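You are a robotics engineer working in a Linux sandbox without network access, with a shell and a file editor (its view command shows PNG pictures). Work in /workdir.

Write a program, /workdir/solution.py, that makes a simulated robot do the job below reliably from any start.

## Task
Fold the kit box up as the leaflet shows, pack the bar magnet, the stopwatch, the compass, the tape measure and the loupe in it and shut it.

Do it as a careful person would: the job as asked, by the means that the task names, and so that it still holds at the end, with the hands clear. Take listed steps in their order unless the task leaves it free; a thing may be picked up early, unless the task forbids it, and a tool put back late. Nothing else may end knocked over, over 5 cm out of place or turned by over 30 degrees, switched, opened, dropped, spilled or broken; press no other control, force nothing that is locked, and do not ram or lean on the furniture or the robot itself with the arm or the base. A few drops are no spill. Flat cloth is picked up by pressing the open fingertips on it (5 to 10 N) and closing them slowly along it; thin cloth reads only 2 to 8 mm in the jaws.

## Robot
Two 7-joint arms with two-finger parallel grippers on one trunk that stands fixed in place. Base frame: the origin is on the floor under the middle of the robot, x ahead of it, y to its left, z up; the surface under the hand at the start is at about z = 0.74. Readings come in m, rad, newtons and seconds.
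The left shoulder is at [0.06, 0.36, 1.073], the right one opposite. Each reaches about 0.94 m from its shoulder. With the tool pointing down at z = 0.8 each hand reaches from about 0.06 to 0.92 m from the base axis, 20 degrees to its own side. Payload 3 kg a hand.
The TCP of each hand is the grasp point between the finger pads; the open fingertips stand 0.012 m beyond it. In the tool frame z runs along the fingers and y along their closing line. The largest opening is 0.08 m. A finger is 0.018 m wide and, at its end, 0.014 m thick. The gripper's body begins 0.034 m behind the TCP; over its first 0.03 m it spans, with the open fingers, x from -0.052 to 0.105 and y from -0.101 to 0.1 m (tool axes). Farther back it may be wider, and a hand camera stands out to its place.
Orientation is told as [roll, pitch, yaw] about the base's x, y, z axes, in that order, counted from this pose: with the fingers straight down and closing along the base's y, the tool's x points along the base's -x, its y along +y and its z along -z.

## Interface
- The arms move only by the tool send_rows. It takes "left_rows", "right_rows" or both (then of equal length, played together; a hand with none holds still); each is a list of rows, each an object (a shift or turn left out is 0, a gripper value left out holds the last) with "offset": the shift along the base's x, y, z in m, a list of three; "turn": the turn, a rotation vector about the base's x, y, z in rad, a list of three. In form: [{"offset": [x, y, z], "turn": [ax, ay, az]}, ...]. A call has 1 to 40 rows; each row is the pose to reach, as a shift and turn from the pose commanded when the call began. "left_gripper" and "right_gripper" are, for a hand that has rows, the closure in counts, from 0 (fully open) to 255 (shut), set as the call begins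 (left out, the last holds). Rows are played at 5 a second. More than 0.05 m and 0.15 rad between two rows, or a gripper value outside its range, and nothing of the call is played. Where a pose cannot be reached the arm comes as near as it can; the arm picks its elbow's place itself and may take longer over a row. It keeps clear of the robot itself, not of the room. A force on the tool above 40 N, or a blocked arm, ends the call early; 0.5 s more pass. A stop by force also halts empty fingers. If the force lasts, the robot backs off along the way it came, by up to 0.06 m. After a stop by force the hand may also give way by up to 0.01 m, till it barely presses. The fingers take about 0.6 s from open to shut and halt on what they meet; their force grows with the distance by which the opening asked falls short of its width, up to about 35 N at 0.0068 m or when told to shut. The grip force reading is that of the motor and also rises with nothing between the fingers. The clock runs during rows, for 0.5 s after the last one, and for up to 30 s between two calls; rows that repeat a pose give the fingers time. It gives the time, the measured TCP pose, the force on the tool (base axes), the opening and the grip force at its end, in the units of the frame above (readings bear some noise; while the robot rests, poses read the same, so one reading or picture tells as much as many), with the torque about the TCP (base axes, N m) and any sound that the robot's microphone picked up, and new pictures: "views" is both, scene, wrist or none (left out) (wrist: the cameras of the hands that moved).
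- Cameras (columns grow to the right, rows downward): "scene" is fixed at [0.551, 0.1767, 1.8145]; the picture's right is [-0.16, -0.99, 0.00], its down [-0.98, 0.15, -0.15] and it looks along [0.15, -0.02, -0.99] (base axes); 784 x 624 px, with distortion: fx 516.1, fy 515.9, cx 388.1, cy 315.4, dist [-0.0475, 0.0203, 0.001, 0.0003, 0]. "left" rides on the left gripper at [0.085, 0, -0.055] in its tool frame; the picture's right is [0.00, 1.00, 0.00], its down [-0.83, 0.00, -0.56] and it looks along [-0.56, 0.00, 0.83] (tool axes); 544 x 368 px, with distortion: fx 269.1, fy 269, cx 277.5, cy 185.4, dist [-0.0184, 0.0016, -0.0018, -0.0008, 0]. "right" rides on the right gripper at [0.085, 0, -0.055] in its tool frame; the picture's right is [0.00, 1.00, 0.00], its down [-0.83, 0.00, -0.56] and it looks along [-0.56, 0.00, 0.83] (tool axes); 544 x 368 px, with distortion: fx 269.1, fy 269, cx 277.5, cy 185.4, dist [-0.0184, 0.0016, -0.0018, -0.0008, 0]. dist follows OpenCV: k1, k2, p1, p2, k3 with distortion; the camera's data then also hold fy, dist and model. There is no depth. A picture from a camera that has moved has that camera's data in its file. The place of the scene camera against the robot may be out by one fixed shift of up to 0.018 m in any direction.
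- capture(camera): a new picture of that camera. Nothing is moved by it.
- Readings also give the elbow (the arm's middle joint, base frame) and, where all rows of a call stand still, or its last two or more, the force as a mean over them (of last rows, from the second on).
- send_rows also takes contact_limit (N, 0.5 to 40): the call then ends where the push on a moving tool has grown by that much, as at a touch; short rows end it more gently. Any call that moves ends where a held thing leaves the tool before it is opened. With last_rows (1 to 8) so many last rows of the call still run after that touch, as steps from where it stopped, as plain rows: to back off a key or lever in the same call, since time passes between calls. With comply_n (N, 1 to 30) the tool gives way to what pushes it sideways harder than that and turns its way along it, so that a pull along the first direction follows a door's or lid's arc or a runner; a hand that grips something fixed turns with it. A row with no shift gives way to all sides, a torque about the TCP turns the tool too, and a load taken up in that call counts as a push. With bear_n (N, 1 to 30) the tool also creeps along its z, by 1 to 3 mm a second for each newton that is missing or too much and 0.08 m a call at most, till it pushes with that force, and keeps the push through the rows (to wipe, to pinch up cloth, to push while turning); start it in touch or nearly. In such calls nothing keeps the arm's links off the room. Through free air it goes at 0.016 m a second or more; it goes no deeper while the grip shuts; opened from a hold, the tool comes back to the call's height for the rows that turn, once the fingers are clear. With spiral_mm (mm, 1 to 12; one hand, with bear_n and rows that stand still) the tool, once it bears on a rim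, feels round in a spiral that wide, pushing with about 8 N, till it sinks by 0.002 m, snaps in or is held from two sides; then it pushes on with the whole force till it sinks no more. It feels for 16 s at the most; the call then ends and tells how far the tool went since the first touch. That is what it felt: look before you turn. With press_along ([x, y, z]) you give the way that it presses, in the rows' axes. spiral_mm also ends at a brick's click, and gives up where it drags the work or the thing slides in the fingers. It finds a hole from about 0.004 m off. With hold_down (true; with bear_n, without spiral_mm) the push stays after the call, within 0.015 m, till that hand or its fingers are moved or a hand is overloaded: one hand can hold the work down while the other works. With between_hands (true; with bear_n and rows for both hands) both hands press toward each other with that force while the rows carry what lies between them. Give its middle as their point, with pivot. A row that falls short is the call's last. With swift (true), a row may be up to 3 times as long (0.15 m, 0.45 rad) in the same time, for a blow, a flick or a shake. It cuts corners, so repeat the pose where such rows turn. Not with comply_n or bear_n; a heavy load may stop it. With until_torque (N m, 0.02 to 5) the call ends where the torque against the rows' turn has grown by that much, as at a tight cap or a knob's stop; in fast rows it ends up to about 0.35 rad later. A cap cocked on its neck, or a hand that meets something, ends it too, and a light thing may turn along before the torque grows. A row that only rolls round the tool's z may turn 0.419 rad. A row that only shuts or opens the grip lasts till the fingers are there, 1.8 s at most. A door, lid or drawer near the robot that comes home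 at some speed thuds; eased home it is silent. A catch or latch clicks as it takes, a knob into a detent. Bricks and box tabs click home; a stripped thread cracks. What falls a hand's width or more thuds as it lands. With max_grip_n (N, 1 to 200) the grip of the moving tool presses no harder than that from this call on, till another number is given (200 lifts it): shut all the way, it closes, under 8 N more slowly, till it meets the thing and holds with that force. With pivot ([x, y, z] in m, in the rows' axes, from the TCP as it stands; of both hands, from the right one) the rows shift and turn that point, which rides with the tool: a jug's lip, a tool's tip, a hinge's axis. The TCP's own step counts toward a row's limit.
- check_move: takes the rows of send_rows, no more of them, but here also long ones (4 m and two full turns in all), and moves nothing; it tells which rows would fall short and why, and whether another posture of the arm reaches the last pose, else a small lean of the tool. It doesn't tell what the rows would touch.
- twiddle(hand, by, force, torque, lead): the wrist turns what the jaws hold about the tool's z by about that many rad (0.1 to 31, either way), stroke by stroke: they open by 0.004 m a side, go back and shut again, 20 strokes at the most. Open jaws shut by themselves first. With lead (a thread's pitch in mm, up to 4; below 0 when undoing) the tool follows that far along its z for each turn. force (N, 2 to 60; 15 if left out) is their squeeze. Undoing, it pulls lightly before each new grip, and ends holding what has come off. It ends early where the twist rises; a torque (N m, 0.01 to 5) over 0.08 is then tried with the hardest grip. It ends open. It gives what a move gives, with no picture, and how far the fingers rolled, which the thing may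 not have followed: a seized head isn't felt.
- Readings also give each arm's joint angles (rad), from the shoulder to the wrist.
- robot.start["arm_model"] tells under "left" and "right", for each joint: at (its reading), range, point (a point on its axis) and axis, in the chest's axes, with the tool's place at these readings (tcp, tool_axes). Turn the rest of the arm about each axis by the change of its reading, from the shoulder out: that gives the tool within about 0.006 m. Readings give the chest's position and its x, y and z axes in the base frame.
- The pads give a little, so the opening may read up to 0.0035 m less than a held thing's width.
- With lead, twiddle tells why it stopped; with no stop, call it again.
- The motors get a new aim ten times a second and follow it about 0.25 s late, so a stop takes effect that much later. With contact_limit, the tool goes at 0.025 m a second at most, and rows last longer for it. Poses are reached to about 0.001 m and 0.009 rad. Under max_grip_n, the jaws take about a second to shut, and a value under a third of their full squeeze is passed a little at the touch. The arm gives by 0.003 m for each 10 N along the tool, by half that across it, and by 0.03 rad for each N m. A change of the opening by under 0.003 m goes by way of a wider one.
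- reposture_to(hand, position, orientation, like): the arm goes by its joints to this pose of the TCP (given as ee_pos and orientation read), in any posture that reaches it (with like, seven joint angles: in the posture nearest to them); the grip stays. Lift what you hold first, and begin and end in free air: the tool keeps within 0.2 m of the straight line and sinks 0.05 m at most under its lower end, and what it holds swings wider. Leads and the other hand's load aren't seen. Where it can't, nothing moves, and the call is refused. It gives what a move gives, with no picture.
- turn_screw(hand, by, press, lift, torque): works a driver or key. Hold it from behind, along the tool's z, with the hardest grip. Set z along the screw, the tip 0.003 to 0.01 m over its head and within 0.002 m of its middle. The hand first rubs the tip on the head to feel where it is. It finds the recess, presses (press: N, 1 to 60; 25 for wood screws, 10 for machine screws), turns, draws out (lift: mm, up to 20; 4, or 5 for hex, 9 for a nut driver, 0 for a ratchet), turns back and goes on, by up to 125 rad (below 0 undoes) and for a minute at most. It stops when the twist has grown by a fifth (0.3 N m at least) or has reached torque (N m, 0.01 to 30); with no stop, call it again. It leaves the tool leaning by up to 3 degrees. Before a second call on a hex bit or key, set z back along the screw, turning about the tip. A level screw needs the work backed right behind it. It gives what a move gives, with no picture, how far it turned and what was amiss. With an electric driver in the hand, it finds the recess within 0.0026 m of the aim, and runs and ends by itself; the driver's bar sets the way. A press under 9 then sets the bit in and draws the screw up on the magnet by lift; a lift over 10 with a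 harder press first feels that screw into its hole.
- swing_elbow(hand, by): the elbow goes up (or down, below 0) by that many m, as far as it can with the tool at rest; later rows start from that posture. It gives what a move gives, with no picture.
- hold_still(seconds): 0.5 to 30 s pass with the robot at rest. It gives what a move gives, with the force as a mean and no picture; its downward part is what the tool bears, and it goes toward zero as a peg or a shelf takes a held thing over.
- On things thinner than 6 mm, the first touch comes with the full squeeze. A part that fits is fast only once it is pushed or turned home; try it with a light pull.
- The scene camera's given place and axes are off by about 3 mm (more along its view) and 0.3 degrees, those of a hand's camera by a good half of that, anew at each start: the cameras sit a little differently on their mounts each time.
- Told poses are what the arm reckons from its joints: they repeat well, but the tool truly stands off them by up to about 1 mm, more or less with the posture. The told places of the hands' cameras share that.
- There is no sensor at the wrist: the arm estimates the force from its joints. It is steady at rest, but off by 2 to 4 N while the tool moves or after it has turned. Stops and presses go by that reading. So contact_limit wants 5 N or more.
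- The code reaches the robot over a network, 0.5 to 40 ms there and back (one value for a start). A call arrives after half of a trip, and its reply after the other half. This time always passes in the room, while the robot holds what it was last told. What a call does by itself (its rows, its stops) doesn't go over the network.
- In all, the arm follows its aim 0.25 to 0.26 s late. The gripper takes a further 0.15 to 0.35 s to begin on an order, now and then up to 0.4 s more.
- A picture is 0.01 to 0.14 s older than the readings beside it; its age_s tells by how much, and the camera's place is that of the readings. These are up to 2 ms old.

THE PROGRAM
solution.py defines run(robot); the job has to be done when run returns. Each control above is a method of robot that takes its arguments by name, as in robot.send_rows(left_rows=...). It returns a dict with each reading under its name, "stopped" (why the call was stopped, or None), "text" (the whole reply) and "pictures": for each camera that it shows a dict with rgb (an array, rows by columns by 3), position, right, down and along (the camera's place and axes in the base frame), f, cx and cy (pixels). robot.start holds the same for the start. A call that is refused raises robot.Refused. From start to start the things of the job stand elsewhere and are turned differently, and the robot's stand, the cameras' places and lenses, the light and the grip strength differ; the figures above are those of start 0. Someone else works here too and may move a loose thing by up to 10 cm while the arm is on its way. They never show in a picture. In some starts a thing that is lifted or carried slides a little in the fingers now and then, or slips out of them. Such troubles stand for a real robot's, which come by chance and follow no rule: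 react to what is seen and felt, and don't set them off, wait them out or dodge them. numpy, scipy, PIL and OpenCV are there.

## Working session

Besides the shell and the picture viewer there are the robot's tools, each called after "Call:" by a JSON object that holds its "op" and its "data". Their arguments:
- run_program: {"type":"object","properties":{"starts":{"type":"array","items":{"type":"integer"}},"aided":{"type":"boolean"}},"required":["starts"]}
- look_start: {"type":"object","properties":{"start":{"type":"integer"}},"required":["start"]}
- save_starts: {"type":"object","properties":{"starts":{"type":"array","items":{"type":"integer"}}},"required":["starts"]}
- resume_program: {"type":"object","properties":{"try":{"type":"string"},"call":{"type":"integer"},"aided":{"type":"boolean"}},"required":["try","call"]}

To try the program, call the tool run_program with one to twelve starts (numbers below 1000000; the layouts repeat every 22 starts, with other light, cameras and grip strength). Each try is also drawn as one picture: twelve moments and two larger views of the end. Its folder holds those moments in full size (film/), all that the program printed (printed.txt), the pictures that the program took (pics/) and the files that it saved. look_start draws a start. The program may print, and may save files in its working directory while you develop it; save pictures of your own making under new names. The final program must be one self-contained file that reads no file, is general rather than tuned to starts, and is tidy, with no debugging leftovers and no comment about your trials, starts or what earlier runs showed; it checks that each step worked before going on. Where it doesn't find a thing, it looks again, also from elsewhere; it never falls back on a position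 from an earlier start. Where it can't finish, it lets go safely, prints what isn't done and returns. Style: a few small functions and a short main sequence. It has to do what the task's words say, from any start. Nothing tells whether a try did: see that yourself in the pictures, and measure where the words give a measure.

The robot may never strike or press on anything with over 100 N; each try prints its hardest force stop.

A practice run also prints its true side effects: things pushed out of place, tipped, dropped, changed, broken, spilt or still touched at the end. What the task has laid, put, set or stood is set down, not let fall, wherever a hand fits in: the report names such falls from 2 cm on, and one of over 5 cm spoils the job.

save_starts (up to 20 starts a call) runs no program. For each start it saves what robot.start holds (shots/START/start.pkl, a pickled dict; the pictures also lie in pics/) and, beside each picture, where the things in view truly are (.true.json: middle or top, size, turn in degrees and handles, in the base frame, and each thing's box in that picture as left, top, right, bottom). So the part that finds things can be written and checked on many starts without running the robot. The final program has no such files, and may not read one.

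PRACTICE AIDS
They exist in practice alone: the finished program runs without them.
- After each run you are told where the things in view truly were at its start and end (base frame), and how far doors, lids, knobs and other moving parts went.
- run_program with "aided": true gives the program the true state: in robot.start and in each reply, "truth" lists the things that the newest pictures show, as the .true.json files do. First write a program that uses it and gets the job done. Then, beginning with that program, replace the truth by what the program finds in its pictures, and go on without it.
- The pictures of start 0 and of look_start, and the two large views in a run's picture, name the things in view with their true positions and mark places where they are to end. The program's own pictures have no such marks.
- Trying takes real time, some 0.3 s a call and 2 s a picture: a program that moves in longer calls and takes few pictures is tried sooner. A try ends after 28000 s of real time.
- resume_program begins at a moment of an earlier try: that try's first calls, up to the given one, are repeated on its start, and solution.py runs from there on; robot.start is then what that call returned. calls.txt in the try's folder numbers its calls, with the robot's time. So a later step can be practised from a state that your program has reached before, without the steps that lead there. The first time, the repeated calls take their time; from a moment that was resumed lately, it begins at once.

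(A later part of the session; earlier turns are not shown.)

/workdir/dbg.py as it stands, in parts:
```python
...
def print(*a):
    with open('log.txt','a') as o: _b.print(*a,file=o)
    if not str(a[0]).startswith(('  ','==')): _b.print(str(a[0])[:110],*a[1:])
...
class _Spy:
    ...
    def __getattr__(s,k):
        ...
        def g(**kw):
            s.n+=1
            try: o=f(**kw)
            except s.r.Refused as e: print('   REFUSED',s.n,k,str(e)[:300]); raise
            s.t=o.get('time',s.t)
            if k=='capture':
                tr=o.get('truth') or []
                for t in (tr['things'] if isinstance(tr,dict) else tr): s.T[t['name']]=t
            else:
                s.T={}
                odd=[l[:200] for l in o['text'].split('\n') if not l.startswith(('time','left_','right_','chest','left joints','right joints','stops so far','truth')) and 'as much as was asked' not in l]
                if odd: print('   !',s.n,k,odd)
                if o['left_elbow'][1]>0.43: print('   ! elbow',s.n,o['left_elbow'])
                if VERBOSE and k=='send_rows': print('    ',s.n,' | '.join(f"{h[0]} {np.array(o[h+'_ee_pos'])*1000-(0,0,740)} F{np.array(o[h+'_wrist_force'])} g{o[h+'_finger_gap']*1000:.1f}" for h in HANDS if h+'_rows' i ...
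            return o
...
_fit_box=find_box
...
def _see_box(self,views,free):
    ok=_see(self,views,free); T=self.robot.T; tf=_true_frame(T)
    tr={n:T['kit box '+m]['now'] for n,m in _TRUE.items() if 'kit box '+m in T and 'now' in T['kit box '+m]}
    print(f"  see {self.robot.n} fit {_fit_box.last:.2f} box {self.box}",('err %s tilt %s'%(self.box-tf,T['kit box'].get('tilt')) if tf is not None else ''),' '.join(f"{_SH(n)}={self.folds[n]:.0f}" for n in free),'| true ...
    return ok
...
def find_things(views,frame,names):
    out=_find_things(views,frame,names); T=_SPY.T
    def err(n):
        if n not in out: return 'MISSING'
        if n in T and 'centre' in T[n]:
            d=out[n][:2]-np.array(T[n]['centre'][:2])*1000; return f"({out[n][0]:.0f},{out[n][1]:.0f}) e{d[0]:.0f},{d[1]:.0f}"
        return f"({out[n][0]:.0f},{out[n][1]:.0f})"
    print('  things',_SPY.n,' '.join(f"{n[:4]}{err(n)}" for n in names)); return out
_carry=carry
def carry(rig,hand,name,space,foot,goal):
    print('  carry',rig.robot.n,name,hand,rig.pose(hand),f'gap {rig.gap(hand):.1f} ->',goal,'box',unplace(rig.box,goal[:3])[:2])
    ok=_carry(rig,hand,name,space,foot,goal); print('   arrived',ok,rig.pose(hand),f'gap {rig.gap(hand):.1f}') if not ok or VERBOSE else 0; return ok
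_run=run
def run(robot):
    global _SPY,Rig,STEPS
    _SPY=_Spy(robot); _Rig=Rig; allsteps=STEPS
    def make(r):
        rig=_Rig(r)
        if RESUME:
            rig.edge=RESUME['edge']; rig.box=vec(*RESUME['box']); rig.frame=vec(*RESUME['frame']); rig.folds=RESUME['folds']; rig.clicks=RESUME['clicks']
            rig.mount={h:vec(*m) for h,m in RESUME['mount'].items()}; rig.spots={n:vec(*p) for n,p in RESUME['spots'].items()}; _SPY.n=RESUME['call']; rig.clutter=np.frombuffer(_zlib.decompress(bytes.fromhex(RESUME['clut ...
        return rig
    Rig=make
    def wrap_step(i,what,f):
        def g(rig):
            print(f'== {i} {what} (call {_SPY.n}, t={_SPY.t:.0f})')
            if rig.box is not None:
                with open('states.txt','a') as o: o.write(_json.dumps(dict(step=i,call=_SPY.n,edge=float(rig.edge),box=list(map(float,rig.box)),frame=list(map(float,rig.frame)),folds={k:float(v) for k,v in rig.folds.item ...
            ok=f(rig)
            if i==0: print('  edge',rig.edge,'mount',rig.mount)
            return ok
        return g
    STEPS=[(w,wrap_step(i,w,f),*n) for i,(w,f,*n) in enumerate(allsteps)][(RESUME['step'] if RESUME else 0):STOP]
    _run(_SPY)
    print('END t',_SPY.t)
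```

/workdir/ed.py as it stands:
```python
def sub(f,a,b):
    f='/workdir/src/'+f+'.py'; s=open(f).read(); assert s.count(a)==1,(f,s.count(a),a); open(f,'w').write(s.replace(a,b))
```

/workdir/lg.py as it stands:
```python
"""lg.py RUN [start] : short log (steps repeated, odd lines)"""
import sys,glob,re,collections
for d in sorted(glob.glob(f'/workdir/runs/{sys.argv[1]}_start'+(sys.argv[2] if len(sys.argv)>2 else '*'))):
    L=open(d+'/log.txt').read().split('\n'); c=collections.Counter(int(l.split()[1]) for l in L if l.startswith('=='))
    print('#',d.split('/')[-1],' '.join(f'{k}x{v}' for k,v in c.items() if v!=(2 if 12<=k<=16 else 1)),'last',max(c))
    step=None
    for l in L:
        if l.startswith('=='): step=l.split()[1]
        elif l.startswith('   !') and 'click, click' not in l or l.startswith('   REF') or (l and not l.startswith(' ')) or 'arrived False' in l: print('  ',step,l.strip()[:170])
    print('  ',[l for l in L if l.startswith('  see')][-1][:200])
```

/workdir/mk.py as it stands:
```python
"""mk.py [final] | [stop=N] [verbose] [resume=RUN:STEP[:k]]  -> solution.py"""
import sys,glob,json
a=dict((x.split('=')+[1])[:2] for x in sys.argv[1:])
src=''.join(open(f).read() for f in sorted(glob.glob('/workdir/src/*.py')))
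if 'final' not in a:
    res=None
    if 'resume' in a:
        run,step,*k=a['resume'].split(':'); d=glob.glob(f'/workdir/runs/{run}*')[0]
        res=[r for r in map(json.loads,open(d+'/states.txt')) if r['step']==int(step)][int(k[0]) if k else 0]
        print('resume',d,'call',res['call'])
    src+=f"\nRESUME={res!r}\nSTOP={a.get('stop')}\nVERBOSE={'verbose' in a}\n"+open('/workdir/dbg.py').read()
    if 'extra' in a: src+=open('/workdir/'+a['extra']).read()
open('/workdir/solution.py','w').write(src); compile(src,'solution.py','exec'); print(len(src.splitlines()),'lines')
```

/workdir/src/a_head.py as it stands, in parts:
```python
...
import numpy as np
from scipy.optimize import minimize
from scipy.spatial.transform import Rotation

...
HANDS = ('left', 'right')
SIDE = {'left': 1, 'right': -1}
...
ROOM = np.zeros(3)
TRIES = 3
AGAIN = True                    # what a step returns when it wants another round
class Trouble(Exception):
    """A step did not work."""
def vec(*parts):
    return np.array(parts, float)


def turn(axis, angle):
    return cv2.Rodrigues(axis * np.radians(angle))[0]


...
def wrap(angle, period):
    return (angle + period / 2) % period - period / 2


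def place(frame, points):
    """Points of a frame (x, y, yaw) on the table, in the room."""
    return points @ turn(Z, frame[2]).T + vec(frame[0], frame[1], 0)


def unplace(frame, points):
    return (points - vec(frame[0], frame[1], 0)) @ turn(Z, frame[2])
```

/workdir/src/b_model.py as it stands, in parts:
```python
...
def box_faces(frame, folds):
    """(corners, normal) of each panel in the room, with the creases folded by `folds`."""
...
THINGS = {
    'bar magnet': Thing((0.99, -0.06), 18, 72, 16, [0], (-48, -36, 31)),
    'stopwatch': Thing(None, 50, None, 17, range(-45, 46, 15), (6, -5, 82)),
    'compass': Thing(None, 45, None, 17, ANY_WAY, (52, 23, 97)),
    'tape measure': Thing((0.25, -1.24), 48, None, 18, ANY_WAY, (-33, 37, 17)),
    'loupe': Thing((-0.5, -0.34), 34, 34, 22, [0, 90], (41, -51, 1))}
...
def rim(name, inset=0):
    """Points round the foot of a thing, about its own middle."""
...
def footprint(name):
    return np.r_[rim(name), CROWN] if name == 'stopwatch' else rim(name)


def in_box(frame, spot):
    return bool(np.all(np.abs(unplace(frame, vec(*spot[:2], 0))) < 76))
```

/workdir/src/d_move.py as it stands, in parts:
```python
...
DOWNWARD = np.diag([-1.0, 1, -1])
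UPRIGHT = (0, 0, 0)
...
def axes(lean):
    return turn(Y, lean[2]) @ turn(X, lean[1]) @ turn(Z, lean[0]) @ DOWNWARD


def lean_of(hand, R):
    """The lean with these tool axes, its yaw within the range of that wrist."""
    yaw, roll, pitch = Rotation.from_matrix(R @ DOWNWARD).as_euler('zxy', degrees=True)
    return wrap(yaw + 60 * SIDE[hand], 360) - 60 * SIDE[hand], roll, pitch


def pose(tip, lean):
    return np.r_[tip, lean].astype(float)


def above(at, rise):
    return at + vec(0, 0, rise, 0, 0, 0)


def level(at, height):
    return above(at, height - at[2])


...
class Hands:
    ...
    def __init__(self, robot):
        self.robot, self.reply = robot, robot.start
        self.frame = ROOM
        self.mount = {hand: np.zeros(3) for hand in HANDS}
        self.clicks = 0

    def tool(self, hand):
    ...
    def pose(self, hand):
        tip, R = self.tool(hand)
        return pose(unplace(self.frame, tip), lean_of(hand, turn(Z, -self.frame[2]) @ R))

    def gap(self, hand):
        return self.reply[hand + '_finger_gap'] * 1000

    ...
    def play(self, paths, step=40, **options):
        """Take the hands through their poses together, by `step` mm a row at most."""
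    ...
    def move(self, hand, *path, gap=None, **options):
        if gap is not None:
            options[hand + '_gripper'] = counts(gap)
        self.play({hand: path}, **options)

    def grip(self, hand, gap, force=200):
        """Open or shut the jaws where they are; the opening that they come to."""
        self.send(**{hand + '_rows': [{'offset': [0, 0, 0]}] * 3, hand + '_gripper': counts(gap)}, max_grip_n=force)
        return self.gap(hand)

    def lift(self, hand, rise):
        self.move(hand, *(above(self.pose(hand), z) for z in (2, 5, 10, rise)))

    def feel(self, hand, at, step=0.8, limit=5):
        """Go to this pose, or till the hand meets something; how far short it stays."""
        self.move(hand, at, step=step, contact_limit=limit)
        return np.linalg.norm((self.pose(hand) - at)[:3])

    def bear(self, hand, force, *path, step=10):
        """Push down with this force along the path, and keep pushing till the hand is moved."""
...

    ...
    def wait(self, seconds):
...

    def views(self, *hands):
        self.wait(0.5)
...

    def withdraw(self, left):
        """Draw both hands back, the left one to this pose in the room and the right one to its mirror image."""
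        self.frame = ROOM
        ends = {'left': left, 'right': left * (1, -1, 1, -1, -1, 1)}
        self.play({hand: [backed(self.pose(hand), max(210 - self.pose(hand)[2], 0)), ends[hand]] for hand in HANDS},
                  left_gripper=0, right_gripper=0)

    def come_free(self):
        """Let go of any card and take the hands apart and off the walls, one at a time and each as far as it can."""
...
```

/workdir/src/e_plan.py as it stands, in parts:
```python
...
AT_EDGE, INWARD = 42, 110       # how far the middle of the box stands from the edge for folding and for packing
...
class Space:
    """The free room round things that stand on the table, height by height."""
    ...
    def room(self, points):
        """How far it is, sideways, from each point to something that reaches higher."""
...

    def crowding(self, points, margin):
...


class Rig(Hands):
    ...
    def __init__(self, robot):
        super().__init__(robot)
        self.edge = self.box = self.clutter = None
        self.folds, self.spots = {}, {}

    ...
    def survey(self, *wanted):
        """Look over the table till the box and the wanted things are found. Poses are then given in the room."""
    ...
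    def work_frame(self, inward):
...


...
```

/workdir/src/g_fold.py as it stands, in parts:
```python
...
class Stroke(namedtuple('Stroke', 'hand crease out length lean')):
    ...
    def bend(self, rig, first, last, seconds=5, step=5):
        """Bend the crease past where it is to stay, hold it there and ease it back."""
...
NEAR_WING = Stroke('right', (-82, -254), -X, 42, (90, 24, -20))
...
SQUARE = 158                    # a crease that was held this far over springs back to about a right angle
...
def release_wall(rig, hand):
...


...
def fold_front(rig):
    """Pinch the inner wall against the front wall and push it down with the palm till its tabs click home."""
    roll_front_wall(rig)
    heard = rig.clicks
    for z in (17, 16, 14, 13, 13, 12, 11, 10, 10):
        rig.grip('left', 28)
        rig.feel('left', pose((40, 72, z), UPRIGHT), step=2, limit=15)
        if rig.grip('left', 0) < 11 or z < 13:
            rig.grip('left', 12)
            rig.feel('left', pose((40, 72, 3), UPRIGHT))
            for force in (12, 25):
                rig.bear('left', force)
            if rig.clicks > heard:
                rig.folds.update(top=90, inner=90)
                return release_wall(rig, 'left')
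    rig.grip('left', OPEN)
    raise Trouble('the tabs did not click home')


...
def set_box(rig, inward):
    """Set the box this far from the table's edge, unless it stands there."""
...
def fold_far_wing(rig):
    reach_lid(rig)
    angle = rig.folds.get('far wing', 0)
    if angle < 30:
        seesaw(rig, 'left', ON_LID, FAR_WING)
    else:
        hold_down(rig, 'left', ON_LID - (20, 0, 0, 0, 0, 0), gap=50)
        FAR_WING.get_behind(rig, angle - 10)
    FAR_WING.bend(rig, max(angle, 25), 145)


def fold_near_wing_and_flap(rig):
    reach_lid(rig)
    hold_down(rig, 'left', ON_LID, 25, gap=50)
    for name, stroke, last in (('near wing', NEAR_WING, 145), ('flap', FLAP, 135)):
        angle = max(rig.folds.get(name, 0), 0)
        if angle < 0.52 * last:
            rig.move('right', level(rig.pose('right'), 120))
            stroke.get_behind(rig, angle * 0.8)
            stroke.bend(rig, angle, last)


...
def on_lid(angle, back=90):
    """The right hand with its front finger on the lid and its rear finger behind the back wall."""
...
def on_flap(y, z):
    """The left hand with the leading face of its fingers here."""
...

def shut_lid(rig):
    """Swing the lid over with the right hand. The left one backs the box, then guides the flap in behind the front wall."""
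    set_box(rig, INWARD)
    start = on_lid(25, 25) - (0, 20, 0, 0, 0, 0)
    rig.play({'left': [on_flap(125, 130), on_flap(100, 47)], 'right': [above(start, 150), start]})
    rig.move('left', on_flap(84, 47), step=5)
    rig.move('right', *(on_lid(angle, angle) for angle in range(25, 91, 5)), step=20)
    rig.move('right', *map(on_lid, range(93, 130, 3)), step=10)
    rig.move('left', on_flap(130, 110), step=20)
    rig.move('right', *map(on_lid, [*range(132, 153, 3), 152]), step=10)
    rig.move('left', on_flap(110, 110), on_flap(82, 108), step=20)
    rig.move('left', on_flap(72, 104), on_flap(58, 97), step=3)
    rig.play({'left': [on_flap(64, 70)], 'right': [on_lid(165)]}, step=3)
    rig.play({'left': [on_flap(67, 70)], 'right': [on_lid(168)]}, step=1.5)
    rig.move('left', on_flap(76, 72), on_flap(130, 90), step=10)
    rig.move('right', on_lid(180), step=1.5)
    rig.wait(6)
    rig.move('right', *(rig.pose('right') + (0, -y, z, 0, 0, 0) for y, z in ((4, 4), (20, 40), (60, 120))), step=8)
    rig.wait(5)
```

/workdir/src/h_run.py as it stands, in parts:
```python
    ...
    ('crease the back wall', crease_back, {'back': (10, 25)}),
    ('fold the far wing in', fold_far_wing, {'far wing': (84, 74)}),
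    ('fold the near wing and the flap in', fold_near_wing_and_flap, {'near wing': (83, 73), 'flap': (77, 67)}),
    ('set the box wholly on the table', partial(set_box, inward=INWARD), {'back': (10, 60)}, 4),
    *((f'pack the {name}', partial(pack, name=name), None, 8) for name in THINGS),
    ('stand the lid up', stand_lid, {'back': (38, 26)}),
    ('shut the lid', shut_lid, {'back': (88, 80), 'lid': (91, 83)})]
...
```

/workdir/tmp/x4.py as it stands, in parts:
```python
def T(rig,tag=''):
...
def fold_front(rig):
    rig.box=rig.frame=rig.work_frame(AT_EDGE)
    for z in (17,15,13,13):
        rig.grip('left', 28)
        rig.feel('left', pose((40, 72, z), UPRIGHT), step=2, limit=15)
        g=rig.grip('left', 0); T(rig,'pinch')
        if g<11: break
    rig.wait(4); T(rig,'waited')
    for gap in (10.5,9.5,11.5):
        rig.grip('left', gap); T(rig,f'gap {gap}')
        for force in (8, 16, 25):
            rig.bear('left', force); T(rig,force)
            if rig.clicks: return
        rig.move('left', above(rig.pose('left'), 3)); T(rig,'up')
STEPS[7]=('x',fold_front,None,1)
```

Call:
{"op": "resume_program", "data": {"try": "043_start117", "call": 160, "aided": true}}

```text
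start 117: the program ran to its end; ended at 384 s after 40 calls; force stops 0; side effects: kit box roll is still touched; picture: runs/044_start117/film.png
truly, at the start (base frame, m): kit box middle [0.697, 0.08, 0.741], turned -178.0 degrees; bar magnet middle [0.74, 0.335, 0.748], turned -73.0 degrees; kit box inside top [0.697, 0.078, 0.743], turned -178.0 degrees; stopwatch middle [0.851, -0.272, 0.748], turned -109.0 degrees; compass middle [0.573, 0.317, 0.748], turned -77.0 degrees; tape measure middle [0.83, 0.262, 0.749], turned -102.0 degrees; loupe middle [0.819, -0.369, 0.751], turned -72.0 degrees; kit box lid flap middle [0.708, -0.227, 0.741], turned to 0.0 degrees (shut 90.0, open 0.0); kit box inner wall middle [0.691, 0.244, 0.741], turned to -0.0 degrees (shut 90.0, open 0.0); kit box wall top middle [0.692, 0.216, 0.741], turned to -0.0 degrees (shut 90.0, open 0.0); kit box right lid wing middle [0.603, -0.136, 0.741], turned to 0.0 degrees (shut 90.0, open 0.0); kit box lid middle [0.704, -0.129, 0.741], turned to 0.0 degrees (shut 90.0, open 0.0); kit box right front ear middle [0.581, 0.183, 0.741], turned to -0.0 degrees (shut 90.0, open 0.0); kit box front wall middle [0.693, 0.187, 0.741], turned to -0.0 degrees (shut 90.0, open 0.0); kit box left lid wing middle [0.806, -0.129, 0.741], turned to 0.0 degrees (shut 90.0, open 0.0); kit box left front ear middle [0.805, 0.191, 0.741], turned to -0.0 degrees (shut 90.0, open 0.0)
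truly, at the end (base frame, m): kit box middle [0.568, 0.034, 0.741], turned -180.0 degrees; bar magnet middle [0.74, 0.335, 0.748], turned -73.0 degrees; kit box inside top [0.568, 0.032, 0.743], turned -180.0 degrees; stopwatch middle [0.851, -0.272, 0.748], turned -109.0 degrees; compass middle [0.573, 0.317, 0.748], turned -77.0 degrees; tape measure middle [0.83, 0.262, 0.749], turned -102.0 degrees; kit box left front ear middle [0.625, 0.113, 0.768], turned to 89.8 degrees (shut 90.0, open 0.0); kit box front wall middle [0.567, 0.116, 0.767], turned to 89.8 degrees (shut 90.0, open 0.0); kit box inner wall middle [0.567, 0.108, 0.77], turned to 107.5 degrees (shut 90.0, open 0.0); kit box wall top middle [0.567, 0.113, 0.794], turned to 70.3 degrees (shut 90.0, open 0.0); kit box left side middle [0.655, 0.034, 0.767], turned to 88.3 degrees (shut 90.0, open 0.0); kit box right front ear middle [0.509, 0.112, 0.768], turned to 89.6 degrees (shut 90.0, open 0.0); kit box right side middle [0.48, 0.034, 0.767], turned to 88.3 degrees (shut 90.0, open 0.0); kit box right back ear middle [0.509, -0.044, 0.768], turned to 90.5 degrees (shut 90.0, open 0.0); kit box left back ear middle [0.627, -0.043, 0.768], turned to 92.0 degrees (shut 90.0, open 0.0); kit box back wall middle [0.568, -0.073, 0.742], turned to 0.0 degrees (shut 90.0, open 0.0)
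truly, parts that move: kit box lid flap turns from 90 (shut) to 0 (open) degrees: 0 at the start, 0 to 0 on the way, 0 at the end; kit box inner wall turns from 90 (shut) to 0 (open) degrees: -0 at the start, -0 to 110.3 on the way, 107.5 at the end; kit box wall top turns from 90 (shut) to 0 (open) degrees: -0 at the start, -0.3 to 97.6 on the way, 70.3 at the end; kit box right lid wing turns from 90 (shut) to 0 (open) degrees: 0 at the start, 0 to 0.2 on the way, 0.2 at the end; kit box lid turns from 90 (shut) to 0 (open) degrees: 0 at the start, -0.2 to 0.1 on the way, 0 at the end; kit box right front ear turns from 90 (shut) to 0 (open) degrees: -0 at the start, -30.1 to 156.7 on the way, 89.6 at the end; kit box front wall turns from 90 (shut) to 0 (open) degrees: -0 at the start, -0 to 91.2 on the way, 89.8 at the end; kit box left lid wing turns from 90 (shut) to 0 (open) degrees: 0 at the start, 0 to 0.4 on the way, 0.4 at the end
The box is folded, packed and shut.
END t 383.9
```

```bash
cd /workdir && cat runs/044_start117/log.txt | cut -c1-160
```

```text
== 7 x (call 141, t=0)
   ! 143 send_rows ['stopped in row 3 (left hand): the held thing left the tool; the commanded pose is now the measured one']
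  T pinch fro 89.7 top 81.4 inn 83.9 tab y 61.8 z 4.3 Fz 3.7 gap 17.1 grip 35.2 z 20.2 0
  T pinch fro 90.3 top 71.1 inn 109.0 tab y 75.0 z 3.7 Fz 2.7 gap 9.1 grip 40.7 z 12.0 0
  T waited fro 90.3 top 71.0 inn 109.1 tab y 75.1 z 3.7 Fz 1.7 gap 9.1 grip 39.7 z 12.4 0
  T gap 10.5 fro 90.3 top 69.8 inn 110.3 tab y 75.1 z 3.8 Fz -0.6 gap 9.5 grip 11.5 z 12.4 0
  T 8 fro 90.0 top 69.4 inn 108.5 tab y 73.2 z 4.0 Fz 8.4 gap 11.2 grip 5.9 z 10.1 0
  T 16 fro 89.9 top 69.6 inn 108.3 tab y 73.2 z 4.0 Fz 14.6 gap 11.2 grip 7.1 z 9.4 0
  T 25 fro 89.9 top 69.7 inn 108.2 tab y 73.2 z 3.9 Fz 23.8 gap 11.2 grip 6.4 z 9.2 0
  T up fro 89.8 top 69.8 inn 108.2 tab y 73.3 z 3.9 Fz 19.9 gap 11.2 grip 6.7 z 9.2 0
  T gap 9.5 fro 89.8 top 69.8 inn 108.2 tab y 73.3 z 3.9 Fz 19.4 gap 11.2 grip 6.4 z 9.3 0
  T 8 fro 89.8 top 69.7 inn 108.3 tab y 73.3 z 4.0 Fz 8.3 gap 11.2 grip 5.8 z 9.3 0
  T 16 fro 89.8 top 69.7 inn 108.3 tab y 73.3 z 4.0 Fz 15.3 gap 11.2 grip 5.3 z 9.3 0
  T 25 fro 89.8 top 69.7 inn 108.3 tab y 73.3 z 4.0 Fz 23.6 gap 11.2 grip 5.9 z 9.3 0
  T up fro 89.8 top 69.7 inn 108.3 tab y 73.3 z 4.0 Fz 18.7 gap 11.2 grip 6.0 z 9.2 0
  T gap 11.5 fro 89.8 top 69.7 inn 108.3 tab y 73.3 z 4.0 Fz 0.3 gap 12.3 grip 0.0 z 9.4 0
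  T 8 fro 89.8 top 69.9 inn 108.0 tab y 73.2 z 3.9 Fz 8.0 gap 12.3 grip 0.0 z 9.3 0
  T 16 fro 89.7 top 70.2 inn 107.7 tab y 73.2 z 3.9 Fz 15.3 gap 12.3 grip 0.1 z 9.2 0
  T 25 fro 89.8 top 70.2 inn 107.6 tab y 73.1 z 3.9 Fz 24.7 gap 12.3 grip 0.2 z 8.9 0
  T up fro 89.8 top 70.3 inn 107.5 tab y 73.1 z 3.9 Fz 18.6 gap 12.3 grip 0.0 z 8.9 0
The box is folded, packed and shut.
END t 383.9
```

```bash
cd /workdir && python3 - <<'EOF'
s=open('tmp/x4.py').read()
a=s.index("    for gap in (10.5"); b=s.index("STEPS[7]")
s=s[:a]+"""    for f in (10,6,3):
        rig.grip('left', 0, force=f); T(rig,f'force {f}')
        for force in (10, 25):
            rig.bear('left', force); T(rig,force)
            if rig.clicks: return
"""+s[b:]
open('tmp/x4.py','w').write(s)
EOF
python3 mk.py stop=8 resume=043_start117:7 extra=tmp/x4.py
```

```text
resume /workdir/runs/043_start117 call 141
1228 lines
```

Call:
{"op": "resume_program", "data": {"try": "043_start117", "call": 160, "aided": true}}

```text
start 117: the program ran to its end; ended at 366 s after 16 calls; force stops 0; side effects: kit box front is still touched; kit box inner is still touched; kit box roll is still touched; picture: runs/045_start117/film.png
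truly, at the start (base frame, m): kit box middle [0.697, 0.08, 0.741], turned -178.0 degrees; bar magnet middle [0.74, 0.335, 0.748], turned -73.0 degrees; kit box inside top [0.697, 0.078, 0.743], turned -178.0 degrees; stopwatch middle [0.851, -0.272, 0.748], turned -109.0 degrees; compass middle [0.573, 0.317, 0.748], turned -77.0 degrees; tape measure middle [0.83, 0.262, 0.749], turned -102.0 degrees; loupe middle [0.819, -0.369, 0.751], turned -72.0 degrees; kit box lid flap middle [0.708, -0.227, 0.741], turned to 0.0 degrees (shut 90.0, open 0.0); kit box inner wall middle [0.691, 0.244, 0.741], turned to -0.0 degrees (shut 90.0, open 0.0); kit box wall top middle [0.692, 0.216, 0.741], turned to -0.0 degrees (shut 90.0, open 0.0); kit box right lid wing middle [0.603, -0.136, 0.741], turned to 0.0 degrees (shut 90.0, open 0.0); kit box lid middle [0.704, -0.129, 0.741], turned to 0.0 degrees (shut 90.0, open 0.0); kit box right front ear middle [0.581, 0.183, 0.741], turned to -0.0 degrees (shut 90.0, open 0.0); kit box front wall middle [0.693, 0.187, 0.741], turned to -0.0 degrees (shut 90.0, open 0.0); kit box left lid wing middle [0.806, -0.129, 0.741], turned to 0.0 degrees (shut 90.0, open 0.0); kit box left front ear middle [0.805, 0.191, 0.741], turned to -0.0 degrees (shut 90.0, open 0.0)
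truly, at the end (base frame, m): kit box middle [0.568, 0.032, 0.741], turned -180.0 degrees; bar magnet middle [0.74, 0.335, 0.748], turned -73.0 degrees; kit box inside top [0.568, 0.031, 0.743], turned -180.0 degrees; stopwatch middle [0.851, -0.272, 0.748], turned -109.0 degrees; tape measure middle [0.83, 0.262, 0.749], turned -102.0 degrees; kit box front wall middle [0.567, 0.114, 0.767], turned to 90.4 degrees (shut 90.0, open 0.0); kit box inner wall middle [0.567, 0.107, 0.768], turned to 100.2 degrees (shut 90.0, open 0.0); kit box wall top middle [0.567, 0.11, 0.793], turned to 80.2 degrees (shut 90.0, open 0.0); kit box right front ear middle [0.509, 0.11, 0.768], turned to 90.0 degrees (shut 90.0, open 0.0); kit box left side middle [0.655, 0.033, 0.767], turned to 88.8 degrees (shut 90.0, open 0.0); kit box right side middle [0.481, 0.032, 0.767], turned to 88.8 degrees (shut 90.0, open 0.0); kit box right back ear middle [0.51, -0.046, 0.768], turned to 90.5 degrees (shut 90.0, open 0.0); kit box left back ear middle [0.627, -0.044, 0.768], turned to 92.0 degrees (shut 90.0, open 0.0); kit box back wall middle [0.569, -0.075, 0.742], turned to -0.0 degrees (shut 90.0, open 0.0); kit box right lid wing middle [0.468, -0.181, 0.742], turned to 0.2 degrees (shut 90.0, open 0.0); kit box lid middle [0.569, -0.177, 0.742], turned to -0.0 degrees (shut 90.0, open 0.0)
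truly, parts that move: kit box lid flap turns from 90 (shut) to 0 (open) degrees: 0 at the start, 0 to 0 on the way, 0 at the end; kit box inner wall turns from 90 (shut) to 0 (open) degrees: -0 at the start, -0 to 111.6 on the way, 100.2 at the end; kit box wall top turns from 90 (shut) to 0 (open) degrees: -0 at the start, -0 to 97.6 on the way, 80.2 at the end; kit box right lid wing turns from 90 (shut) to 0 (open) degrees: 0 at the start, 0 to 0.2 on the way, 0.2 at the end; kit box lid turns from 90 (shut) to 0 (open) degrees: 0 at the start, 0 to 0 on the way, -0 at the end; kit box right front ear turns from 90 (shut) to 0 (open) degrees: -0 at the start, -0 to 90 on the way, 90 at the end; kit box front wall turns from 90 (shut) to 0 (open) degrees: -0 at the start, -0 to 90.5 on the way, 90.4 at the end; kit box left lid wing turns from 90 (shut) to 0 (open) degrees: 0 at the start, 0 to 0 on the way, 0 at the end
The box is folded, packed and shut.
END t 366.3
```

```bash
cd /workdir && cat runs/045_start117/log.txt | cut -c1-160
```

```text
== 7 x (call 141, t=0)
   ! 143 send_rows ['stopped in row 3 (left hand): the held thing left the tool; the commanded pose is now the measured one']
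  T pinch fro 89.7 top 81.4 inn 83.9 tab y 61.8 z 4.3 Fz 3.8 gap 17.1 grip 35.2 z 20.2 0
  T pinch fro 90.3 top 68.5 inn 111.6 tab y 75.2 z 4.0 Fz 4.2 gap 8.8 grip 39.9 z 13.6 0
  T waited fro 90.3 top 68.4 inn 111.6 tab y 75.1 z 4.0 Fz 3.3 gap 8.8 grip 40.2 z 13.6 0
  T force 10 fro 90.4 top 68.8 inn 111.2 tab y 75.0 z 4.0 Fz 4.3 gap 9.1 grip 13.0 z 13.6 0
  T 10 fro 90.4 top 69.6 inn 110.4 tab y 75.0 z 3.9 Fz 7.7 gap 9.1 grip 11.9 z 13.1 0
   ! 156 send_rows ['heard: click, click']
  T 25 fro 90.4 top 80.2 inn 100.2 tab y 75.0 z 2.6 Fz 24.3 gap 9.5 grip 12.4 z 7.9 2
The box is folded, packed and shut.
END t 366.3
```

```bash
cd /workdir && cat > src/f_pack.py <<'EOF'
# ---------------------------------------------------------------- handling the things

SHOULDER, WRIST, REACH = vec(60, 360, 333), 180, 800
LOW, OVER_WALLS = 5, 12         # heights of the fingertips; from the second the gripper's body clears the box
BODY = np.array([(x, y, -46) for x in range(-52, 33, 12) for y in range(-100, 101, 10)]
                + [(x, y, -53) for x in range(45, 106, 12) for y in range(-45, 46, 10)])


def gripper(gap):
    """Points on the underside of the gripper, in its own axes."""
    outline = (0, 0), (7, 0), (14, 0), (19, -23), (24, -42)
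    return np.r_[[(x, s * (gap / 2 + out), z) for x in (-9, 0, 9) for s in (1, -1) for out, z in outline], BODY]


def posed(at, points):
    return at[:3] + points @ axes(at[3:]).T


def reaches(hand, at):
    """Whether the arm has this pose of the room within its length and its wrist's turn."""
    arm = posed(at, -WRIST * Z) - SHOULDER * (1, SIDE[hand], 1)
    twist = at[3] - np.degrees(np.arctan2(arm[1], arm[0])) + 60 * SIDE[hand]
    return np.linalg.norm(arm) < REACH and abs(twist) < 150 and -80 < at[1] * SIDE[hand] < 480


def opening(rig, name):
    """How wide the jaws open to take this thing."""
    return THINGS[name].width + (10 if in_box(rig.box, rig.spots[name]) else 18)


def choose_grip(rig, name, space, tilts, hands=HANDS):
    """(hand, pose) of the freest grip on a thing, tilted about the jaws' line if it lies far off."""
    (x, y, direction), shape, options = rig.spots[name], gripper(opening(rig, name)), []
    heights = [OVER_WALLS] if in_box(rig.box, rig.spots[name]) else [LOW, OVER_WALLS - 1.5]
    for hand, offset, flip, tilt, z in product(hands, THINGS[name].grips, (-90, 90), tilts, heights):
        lean = lean_of(hand, turn(Z, direction + offset + flip) @ turn(Y, tilt) @ DOWNWARD)
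        at = pose((x, y, z + 9 * np.sin(np.radians(abs(tilt)))), lean)
        if reaches(hand, at) and posed(at, shape)[:, 2].min() > 4:
            effort = abs(tilt) + abs(lean[0] + 45 * SIDE[hand]) / 5 + 15 * z - y * SIDE[hand]
            options.append((space.crowding(posed(at, shape), 12) + effort + abs(offset) * (name == 'stopwatch'), hand, at))
    return min(options, key=lambda option: option[0])[1:] if options else (None, None)


def pick(rig, name, space, tilts):
    """Grip a thing where a close look finds it: the hand, its pose and the thing's foot in its axes."""
    hand, at = choose_grip(rig, name, space, tilts)
    if hand is None:
        raise Trouble(f'the {name} is out of reach')
    rig.move(hand, level(at, 240))
    for _ in range(TRIES):
        rig.move(hand, above(at, 70))
        seen = find_things(rig.views(hand), rig.box, [name])
        if not seen or np.linalg.norm((seen[name] - rig.spots[name])[:2]) > 25:
            raise Trouble(f'the {name} is no longer where it was')
        rig.spots.update(seen)
        before, (_, at) = at, choose_grip(rig, name, space, tilts, [hand])
        if at is None:
            raise Trouble(f'the {name} is out of reach')
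        if np.linalg.norm((at - before)[:2]) < 10:
            break
    rig.move(hand, *[above(at, 70)] * 4, above(at, 24), gap=opening(rig, name), step=25)
    if rig.feel(hand, at, step=3, limit=8) > 5:
        raise Trouble(f'something is in the way of the grip on the {name}')
    if not -7 < rig.grip(hand, 0, force=20) - THINGS[name].width < 4:
        rig.grip(hand, opening(rig, name))
        raise Trouble(f'the grip on the {name} missed')
    at = rig.pose(hand)
    foot = place((*at[:2], rig.spots[name][2]), footprint(name) + 3 * in_box(rig.box, at) * Z)
    return hand, at, (foot - at[:3]) @ axes(at[3:])


def carry(rig, hand, shape, space, goal):
    """Take the held thing to the goal, as low as it safely goes, and lower it; whether it got there."""
    way = np.linspace(rig.pose(hand), goal, 20)
    free = [next((z for z in range(15, 160, 5) if space.room(posed(level(at, z), shape)).min() > 14), 160) for at in way]
    heights = maximum_filter1d(free, 5) + 12
    rig.move(hand, above(way[0], 4), *map(level, way, heights), level(goal, heights[-1]), step=25)
    return rig.feel(hand, goal, step=3, limit=8) < 8


def shift(rig, name, tilts, choose_goal, taboo=()):
    """Pick a thing up and set it down where `choose_goal` says, or else where it was."""
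    space, width = rig.space(name, taboo), THINGS[name].width
    hand, start, foot = pick(rig, name, space, tilts)
    for goal in (choose_goal(rig, hand, name, space, start, foot), start):
        try:
            if rig.gap(hand) < width - 10 or carry(rig, hand, np.r_[gripper(width), foot], space, goal):
                break
        except Trouble as trouble:
            print(trouble)
    else:
        rig.feel(hand, level(rig.pose(hand), start[2]), step=3, limit=8)
    rig.fell[name] = rig.gap(hand) < width - 10
    rig.grip(hand, width + 7)
    rig.lift(hand, 70)


def parking_place(rig, hand, name, space, start, foot):
    """The nearest free place on the table at which the thing can be gripped upright."""
    def cost(at):
        return (space.crowding(posed(at, shape), 12) + space.crowding(posed(at, foot) * (1, 1, 0), 12)
                + space.crowding(posed(at, foot) + 8 * Z, 45) / 20 + np.linalg.norm(at - start))

    shape = gripper(THINGS[name].width + 7)
    goals = [pose((x, y * SIDE[hand], start[2] + 0.5), start[3:])
             for x in np.arange(rig.edge + 70, 850, 10) for y in range(100, 421, 10)]
    return min((at for at in goals if reaches(hand, at) and reaches(hand, pose(at[:3] + 20 * X, UPRIGHT))), key=cost, default=start)


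def place_in_box(rig, hand, name, space, start, foot):
    """The thing's own slot in the box, or the nearest place that is free."""
    thing, options = THINGS[name], [(np.inf, start)]
    shape = np.r_[gripper(thing.width + 7), foot]
    steps = [0, -2, 2, -4, 4, -8, 8] + [s * d for d in range(14, 115, 8) for s in (1, -1)]
    for dx, dy, spin in product(steps, steps, range(-90, 270, 15)):
        tip = vec(thing.slot[0] + dx, thing.slot[1] + dy, OVER_WALLS + 1.5 * (start[2] > OVER_WALLS - 3))
        at = pose(place(rig.box, tip), (wrist_yaw(hand, rig.box[2] + thing.slot[2] - 90 + spin), 0, 0))
        if np.abs(tip[:2]).max() < 70 and lid_room(rig.box, posed(at, foot)) > 5 and reaches(hand, at):
            effort = np.hypot(dx, dy) + abs(wrap(spin, 180)) / 3 + abs(at[3] - start[3]) / 100
            options.append((effort + space.crowding(posed(at, shape), 5), at))
    return min(options, key=lambda option: option[0])[1]


def park(rig, name, taboo=()):
    shift(rig, name, range(-36, 37, 9), parking_place, taboo)


def is_packed(rig, name):
    spot = rig.spots[name]
    return in_box(rig.box, spot) and lid_room(rig.box, place(spot, footprint(name))) > 0 and not rig.fell.get(name)


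def pack(rig):
    """Set the next thing down in the box; one that cannot be gripped upright is brought nearer first."""
    rig.survey(*(name for name in THINGS if not is_packed(rig, name)))
    for name in (name for name in THINGS if not is_packed(rig, name)):
        space = rig.space(name)
        hand, at = choose_grip(rig, name, space, [0])
        if hand and space.room(posed(at, gripper(opening(rig, name)))).min() > 1:
            shift(rig, name, [0], place_in_box)
            return AGAIN
        if not in_box(rig.box, rig.spots[name]):
            park(rig, name)
            return AGAIN


def clear_work_place(rig):
    """Set aside what lies where the blank is to be slid and folded."""
    rig.survey(*THINGS)
    work = rig.work_frame(AT_EDGE)
    taboo = [corners for frame in np.linspace(rig.box, work, 12) for corners, _ in box_faces(frame, {}).values()]
    taboo += [place(work, np.array(list(product((-140, x), ys, [0])))) for x, ys in ((150, (-342, 203)), (205, (-295, 150)))]
    space = Space(taboo)
    for name, spot in rig.spots.items():
        if space.room(place(spot, rim(name))).min() == 0:
            park(rig, name, taboo)
            return AGAIN


EOF
python3 - <<'EOF'
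import sys; sys.path.insert(0,'/workdir')
from ed import sub
sub('a_head',"from scipy.optimize import minimize\n","from scipy.ndimage import maximum_filter1d\nfrom scipy.optimize import minimize\n")
sub('b_model',"""< 76))



""","""< 76))


def lid_room(frame, points):
    \"\"\"How far points in the box keep from where the lid's wings and flap come down.\"\"\"
    x, y, _ = unplace(frame, points).T
    return min(80.5 - np.abs(x).max(), 68.5 - y.max())

""")
sub('d_move',"""def lean_of(hand, R):
    \"\"\"The lean with these tool axes, its yaw within the range of that wrist.\"\"\"
    yaw, roll, pitch = Rotation.from_matrix(R @ DOWNWARD).as_euler('zxy', degrees=True)
    return wrap(yaw + 60 * SIDE[hand], 360) - 60 * SIDE[hand], roll, pitch
""","""def wrist_yaw(hand, yaw):
    \"\"\"The same yaw, within the range of that wrist.\"\"\"
    return wrap(yaw + 60 * SIDE[hand], 360) - 60 * SIDE[hand]


def lean_of(hand, R):
    yaw, roll, pitch = Rotation.from_matrix(R @ DOWNWARD).as_euler('zxy', degrees=True)
    return wrist_yaw(hand, yaw), roll, pitch
""")
sub('d_move',"""                  left_gripper=0, right_gripper=0)
""","""                  left_gripper=0, right_gripper=0)
        self.tuck_elbow()
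""")
sub('d_move',"""    def withdraw(self, left):""","""    def tuck_elbow(self):
        \"\"\"Keep the left elbow from straying toward the wall.\"\"\"
        if self.reply['left_elbow'][1] > 0.36:
            with suppress(self.robot.Refused):
                self.reply = self.robot.swing_elbow(hand='left', by=0.1)

    def withdraw(self, left):""")
sub('d_move',"""        self.frame = ROOM
        for hand in HANDS:
            if self.gap""","""        self.frame = ROOM
        self.tuck_elbow()
        for hand in HANDS:
            if self.gap""")
sub('e_plan',"self.folds, self.spots = {}, {}","self.folds, self.spots, self.fell = {}, {}, {}")
sub('g_fold',"""    for z in (17, 16, 14, 13, 13, 12, 11, 10, 10):
        rig.grip('left', 28)
        rig.feel('left', pose((40, 72, z), UPRIGHT), step=2, limit=15)
        if rig.grip('left', 0) < 11 or z < 13:
            rig.grip('left', 12)
            rig.feel('left', pose((40, 72, 3), UPRIGHT))
            for force in (12, 25):
                rig.bear('left', force)
            if rig.clicks > heard:
                rig.folds.update(top=90, inner=90)
                return release_wall(rig, 'left')
""","""    for z, squeeze in zip((17, 15, 13, 13, 12, 11, 10, 10), (10, 10, 10, 6, 10, 4, 14, 8)):
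        rig.grip('left', 28)
        rig.feel('left', pose((40, 72, z), UPRIGHT), step=2, limit=15)
        if rig.grip('left', 0) < 11:
            rig.wait(3)
            rig.grip('left', 0, squeeze)
            for force in (12, 20, 28):
                rig.bear('left', force)
        if rig.clicks > heard:
            rig.grip('left', 14)
            rig.bear('left', 25)
            rig.folds.update(top=90, inner=90)
            return release_wall(rig, 'left')
""")
sub('g_fold',"FAR_WING.bend(rig, max(angle, 25), 145)","FAR_WING.bend(rig, max(angle, 25), SQUARE)")
sub('g_fold',"('near wing', NEAR_WING, 145)","('near wing', NEAR_WING, SQUARE)")
s=open('/workdir/src/g_fold.py').read()
a=s.index("def shut_lid"); 
s=s[:a]+'''def swing_lid(rig):
    """Swing the lid over with the right hand till its wings are in the box, which the left hand backs."""
    start = on_lid(25, 25) - (0, 20, 0, 0, 0, 0)
    rig.play({'left': [on_flap(125, 130), on_flap(100, 47)], 'right': [above(start, 150), start]})
    rig.move('left', on_flap(84, 47), step=5)
    rig.move('right', *(on_lid(angle, angle) for angle in range(25, 91, 5)), step=20)
    rig.move('right', *map(on_lid, range(93, 130, 3)), step=10)
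    rig.move('left', on_flap(130, 110), step=20)
    for angle in (136, 142, 148, 152):
        if rig.feel('right', on_lid(angle), step=3, limit=15) > 5:
            raise Trouble("the lid's wings do not go in")


def shut_lid(rig):
    """Guide the flap in behind the front wall with the left hand, and press the lid flush."""
    set_box(rig, INWARD)
    swing_lid(rig)
    rig.move('left', on_flap(110, 110), on_flap(82, 108), step=20)
    rig.move('left', on_flap(72, 104), on_flap(58, 97), step=3)
    rig.play({'left': [on_flap(64, 70)], 'right': [on_lid(165)]}, step=3)
    rig.play({'left': [on_flap(67, 70)], 'right': [on_lid(168)]}, step=1.5)
    rig.move('left', on_flap(76, 72), on_flap(130, 90), step=10)
    if rig.feel('right', on_lid(180), step=1.5, limit=15) > 6:
        raise Trouble("the lid's flap does not go in")
    rig.wait(5)
    rig.move('right', *(rig.pose('right') + (0, -y, z, 0, 0, 0) for y, z in ((4, 4), (20, 40), (90, 120))), step=15)
    flush = pose((0, 70, 54), (-90, 0, 0))
    rig.move('left', above(flush, 50), above(flush, 25))
    rig.feel('left', above(flush, -4), step=1.5, limit=8)
    rig.wait(5)
    proud = rig.pose('left')[2] - flush[2]
    rig.lift('left', 50)
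    rig.wait(3)
    if proud > 5:
        raise Trouble('the lid does not go home')


'''
open('/workdir/src/g_fold.py','w').write(s)
sub('h_run',"""    *((f'pack the {name}', partial(pack, name=name), None, 8) for name in THINGS),
""","""    ('pack the five things', pack, None, 24),
""")
sub('h_run',"{'far wing': (84, 74)}","{'far wing': (89, 79)}")
sub('h_run',"{'near wing': (83, 73),","{'near wing': (89, 76),")
s=open('/workdir/dbg.py').read()
a=s.index("_carry=carry"); b=s.index("_run=run")
s=s[:a]+'''_carry=carry
def carry(rig,hand,shape,space,goal):
    print('  carry',rig.robot.n,hand,rig.pose(hand),f'gap {rig.gap(hand):.1f} ->',goal,'box',unplace(rig.box,goal[:3])[:2])
    ok=_carry(rig,hand,shape,space,goal); print('   arrived',ok,rig.pose(hand),f'gap {rig.gap(hand):.1f}') if not ok else 0; return ok
'''+s[b:]
s=s.replace("""fit {_fit_box.last:.2f} box""","""elb {self.reply['left_elbow'][1]:.2f} fit {_fit_box.last:.2f} box""")
s=s.replace("""                if odd: print""","""                s.emax=max(getattr(s,'emax',0),o['left_elbow'][1])
                if k=='swing_elbow': print('   swing',s.n,o['left_elbow'])
                if odd: print""")
s=s.replace("""print(f'== {i} {what} (call {_SPY.n}, t={_SPY.t:.0f})')""","""print(f'== {i} {what} (call {_SPY.n}, t={_SPY.t:.0f}) emax {getattr(_SPY,"emax",0):.3f}'); _SPY.emax=0""")
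s=s.replace("print('END t',_SPY.t)","print('END t',_SPY.t,getattr(_SPY,'emax',0))")
open('/workdir/dbg.py','w').write(s)
s=open('/workdir/lg.py').read()
s=s.replace("if v!=(2 if 12<=k<=16 else 1)","if v!={12:6,11:2,2:2}.get(k,1)").replace("'click, click' not in l","'click, click' not in l and not (step=='7' and 'held thing' in l)")
open('/workdir/lg.py','w').write(s)
EOF
python3 mk.py verbose
```

```text
1218 linesTraceback (most recent call last):
  File "<stdin>", line 4, in <module>
  File "/workdir/ed.py", line 2, in sub
    f='/workdir/src/'+f+'.py'; s=open(f).read(); assert s.count(a)==1,(f,s.count(a),a); open(f,'w').write(s.replace(a,b))
                                                        ^^^^^^^^^^^^^
AssertionError: ('/workdir/src/b_model.py', 0, '< 76))\n\n\n\n')
```

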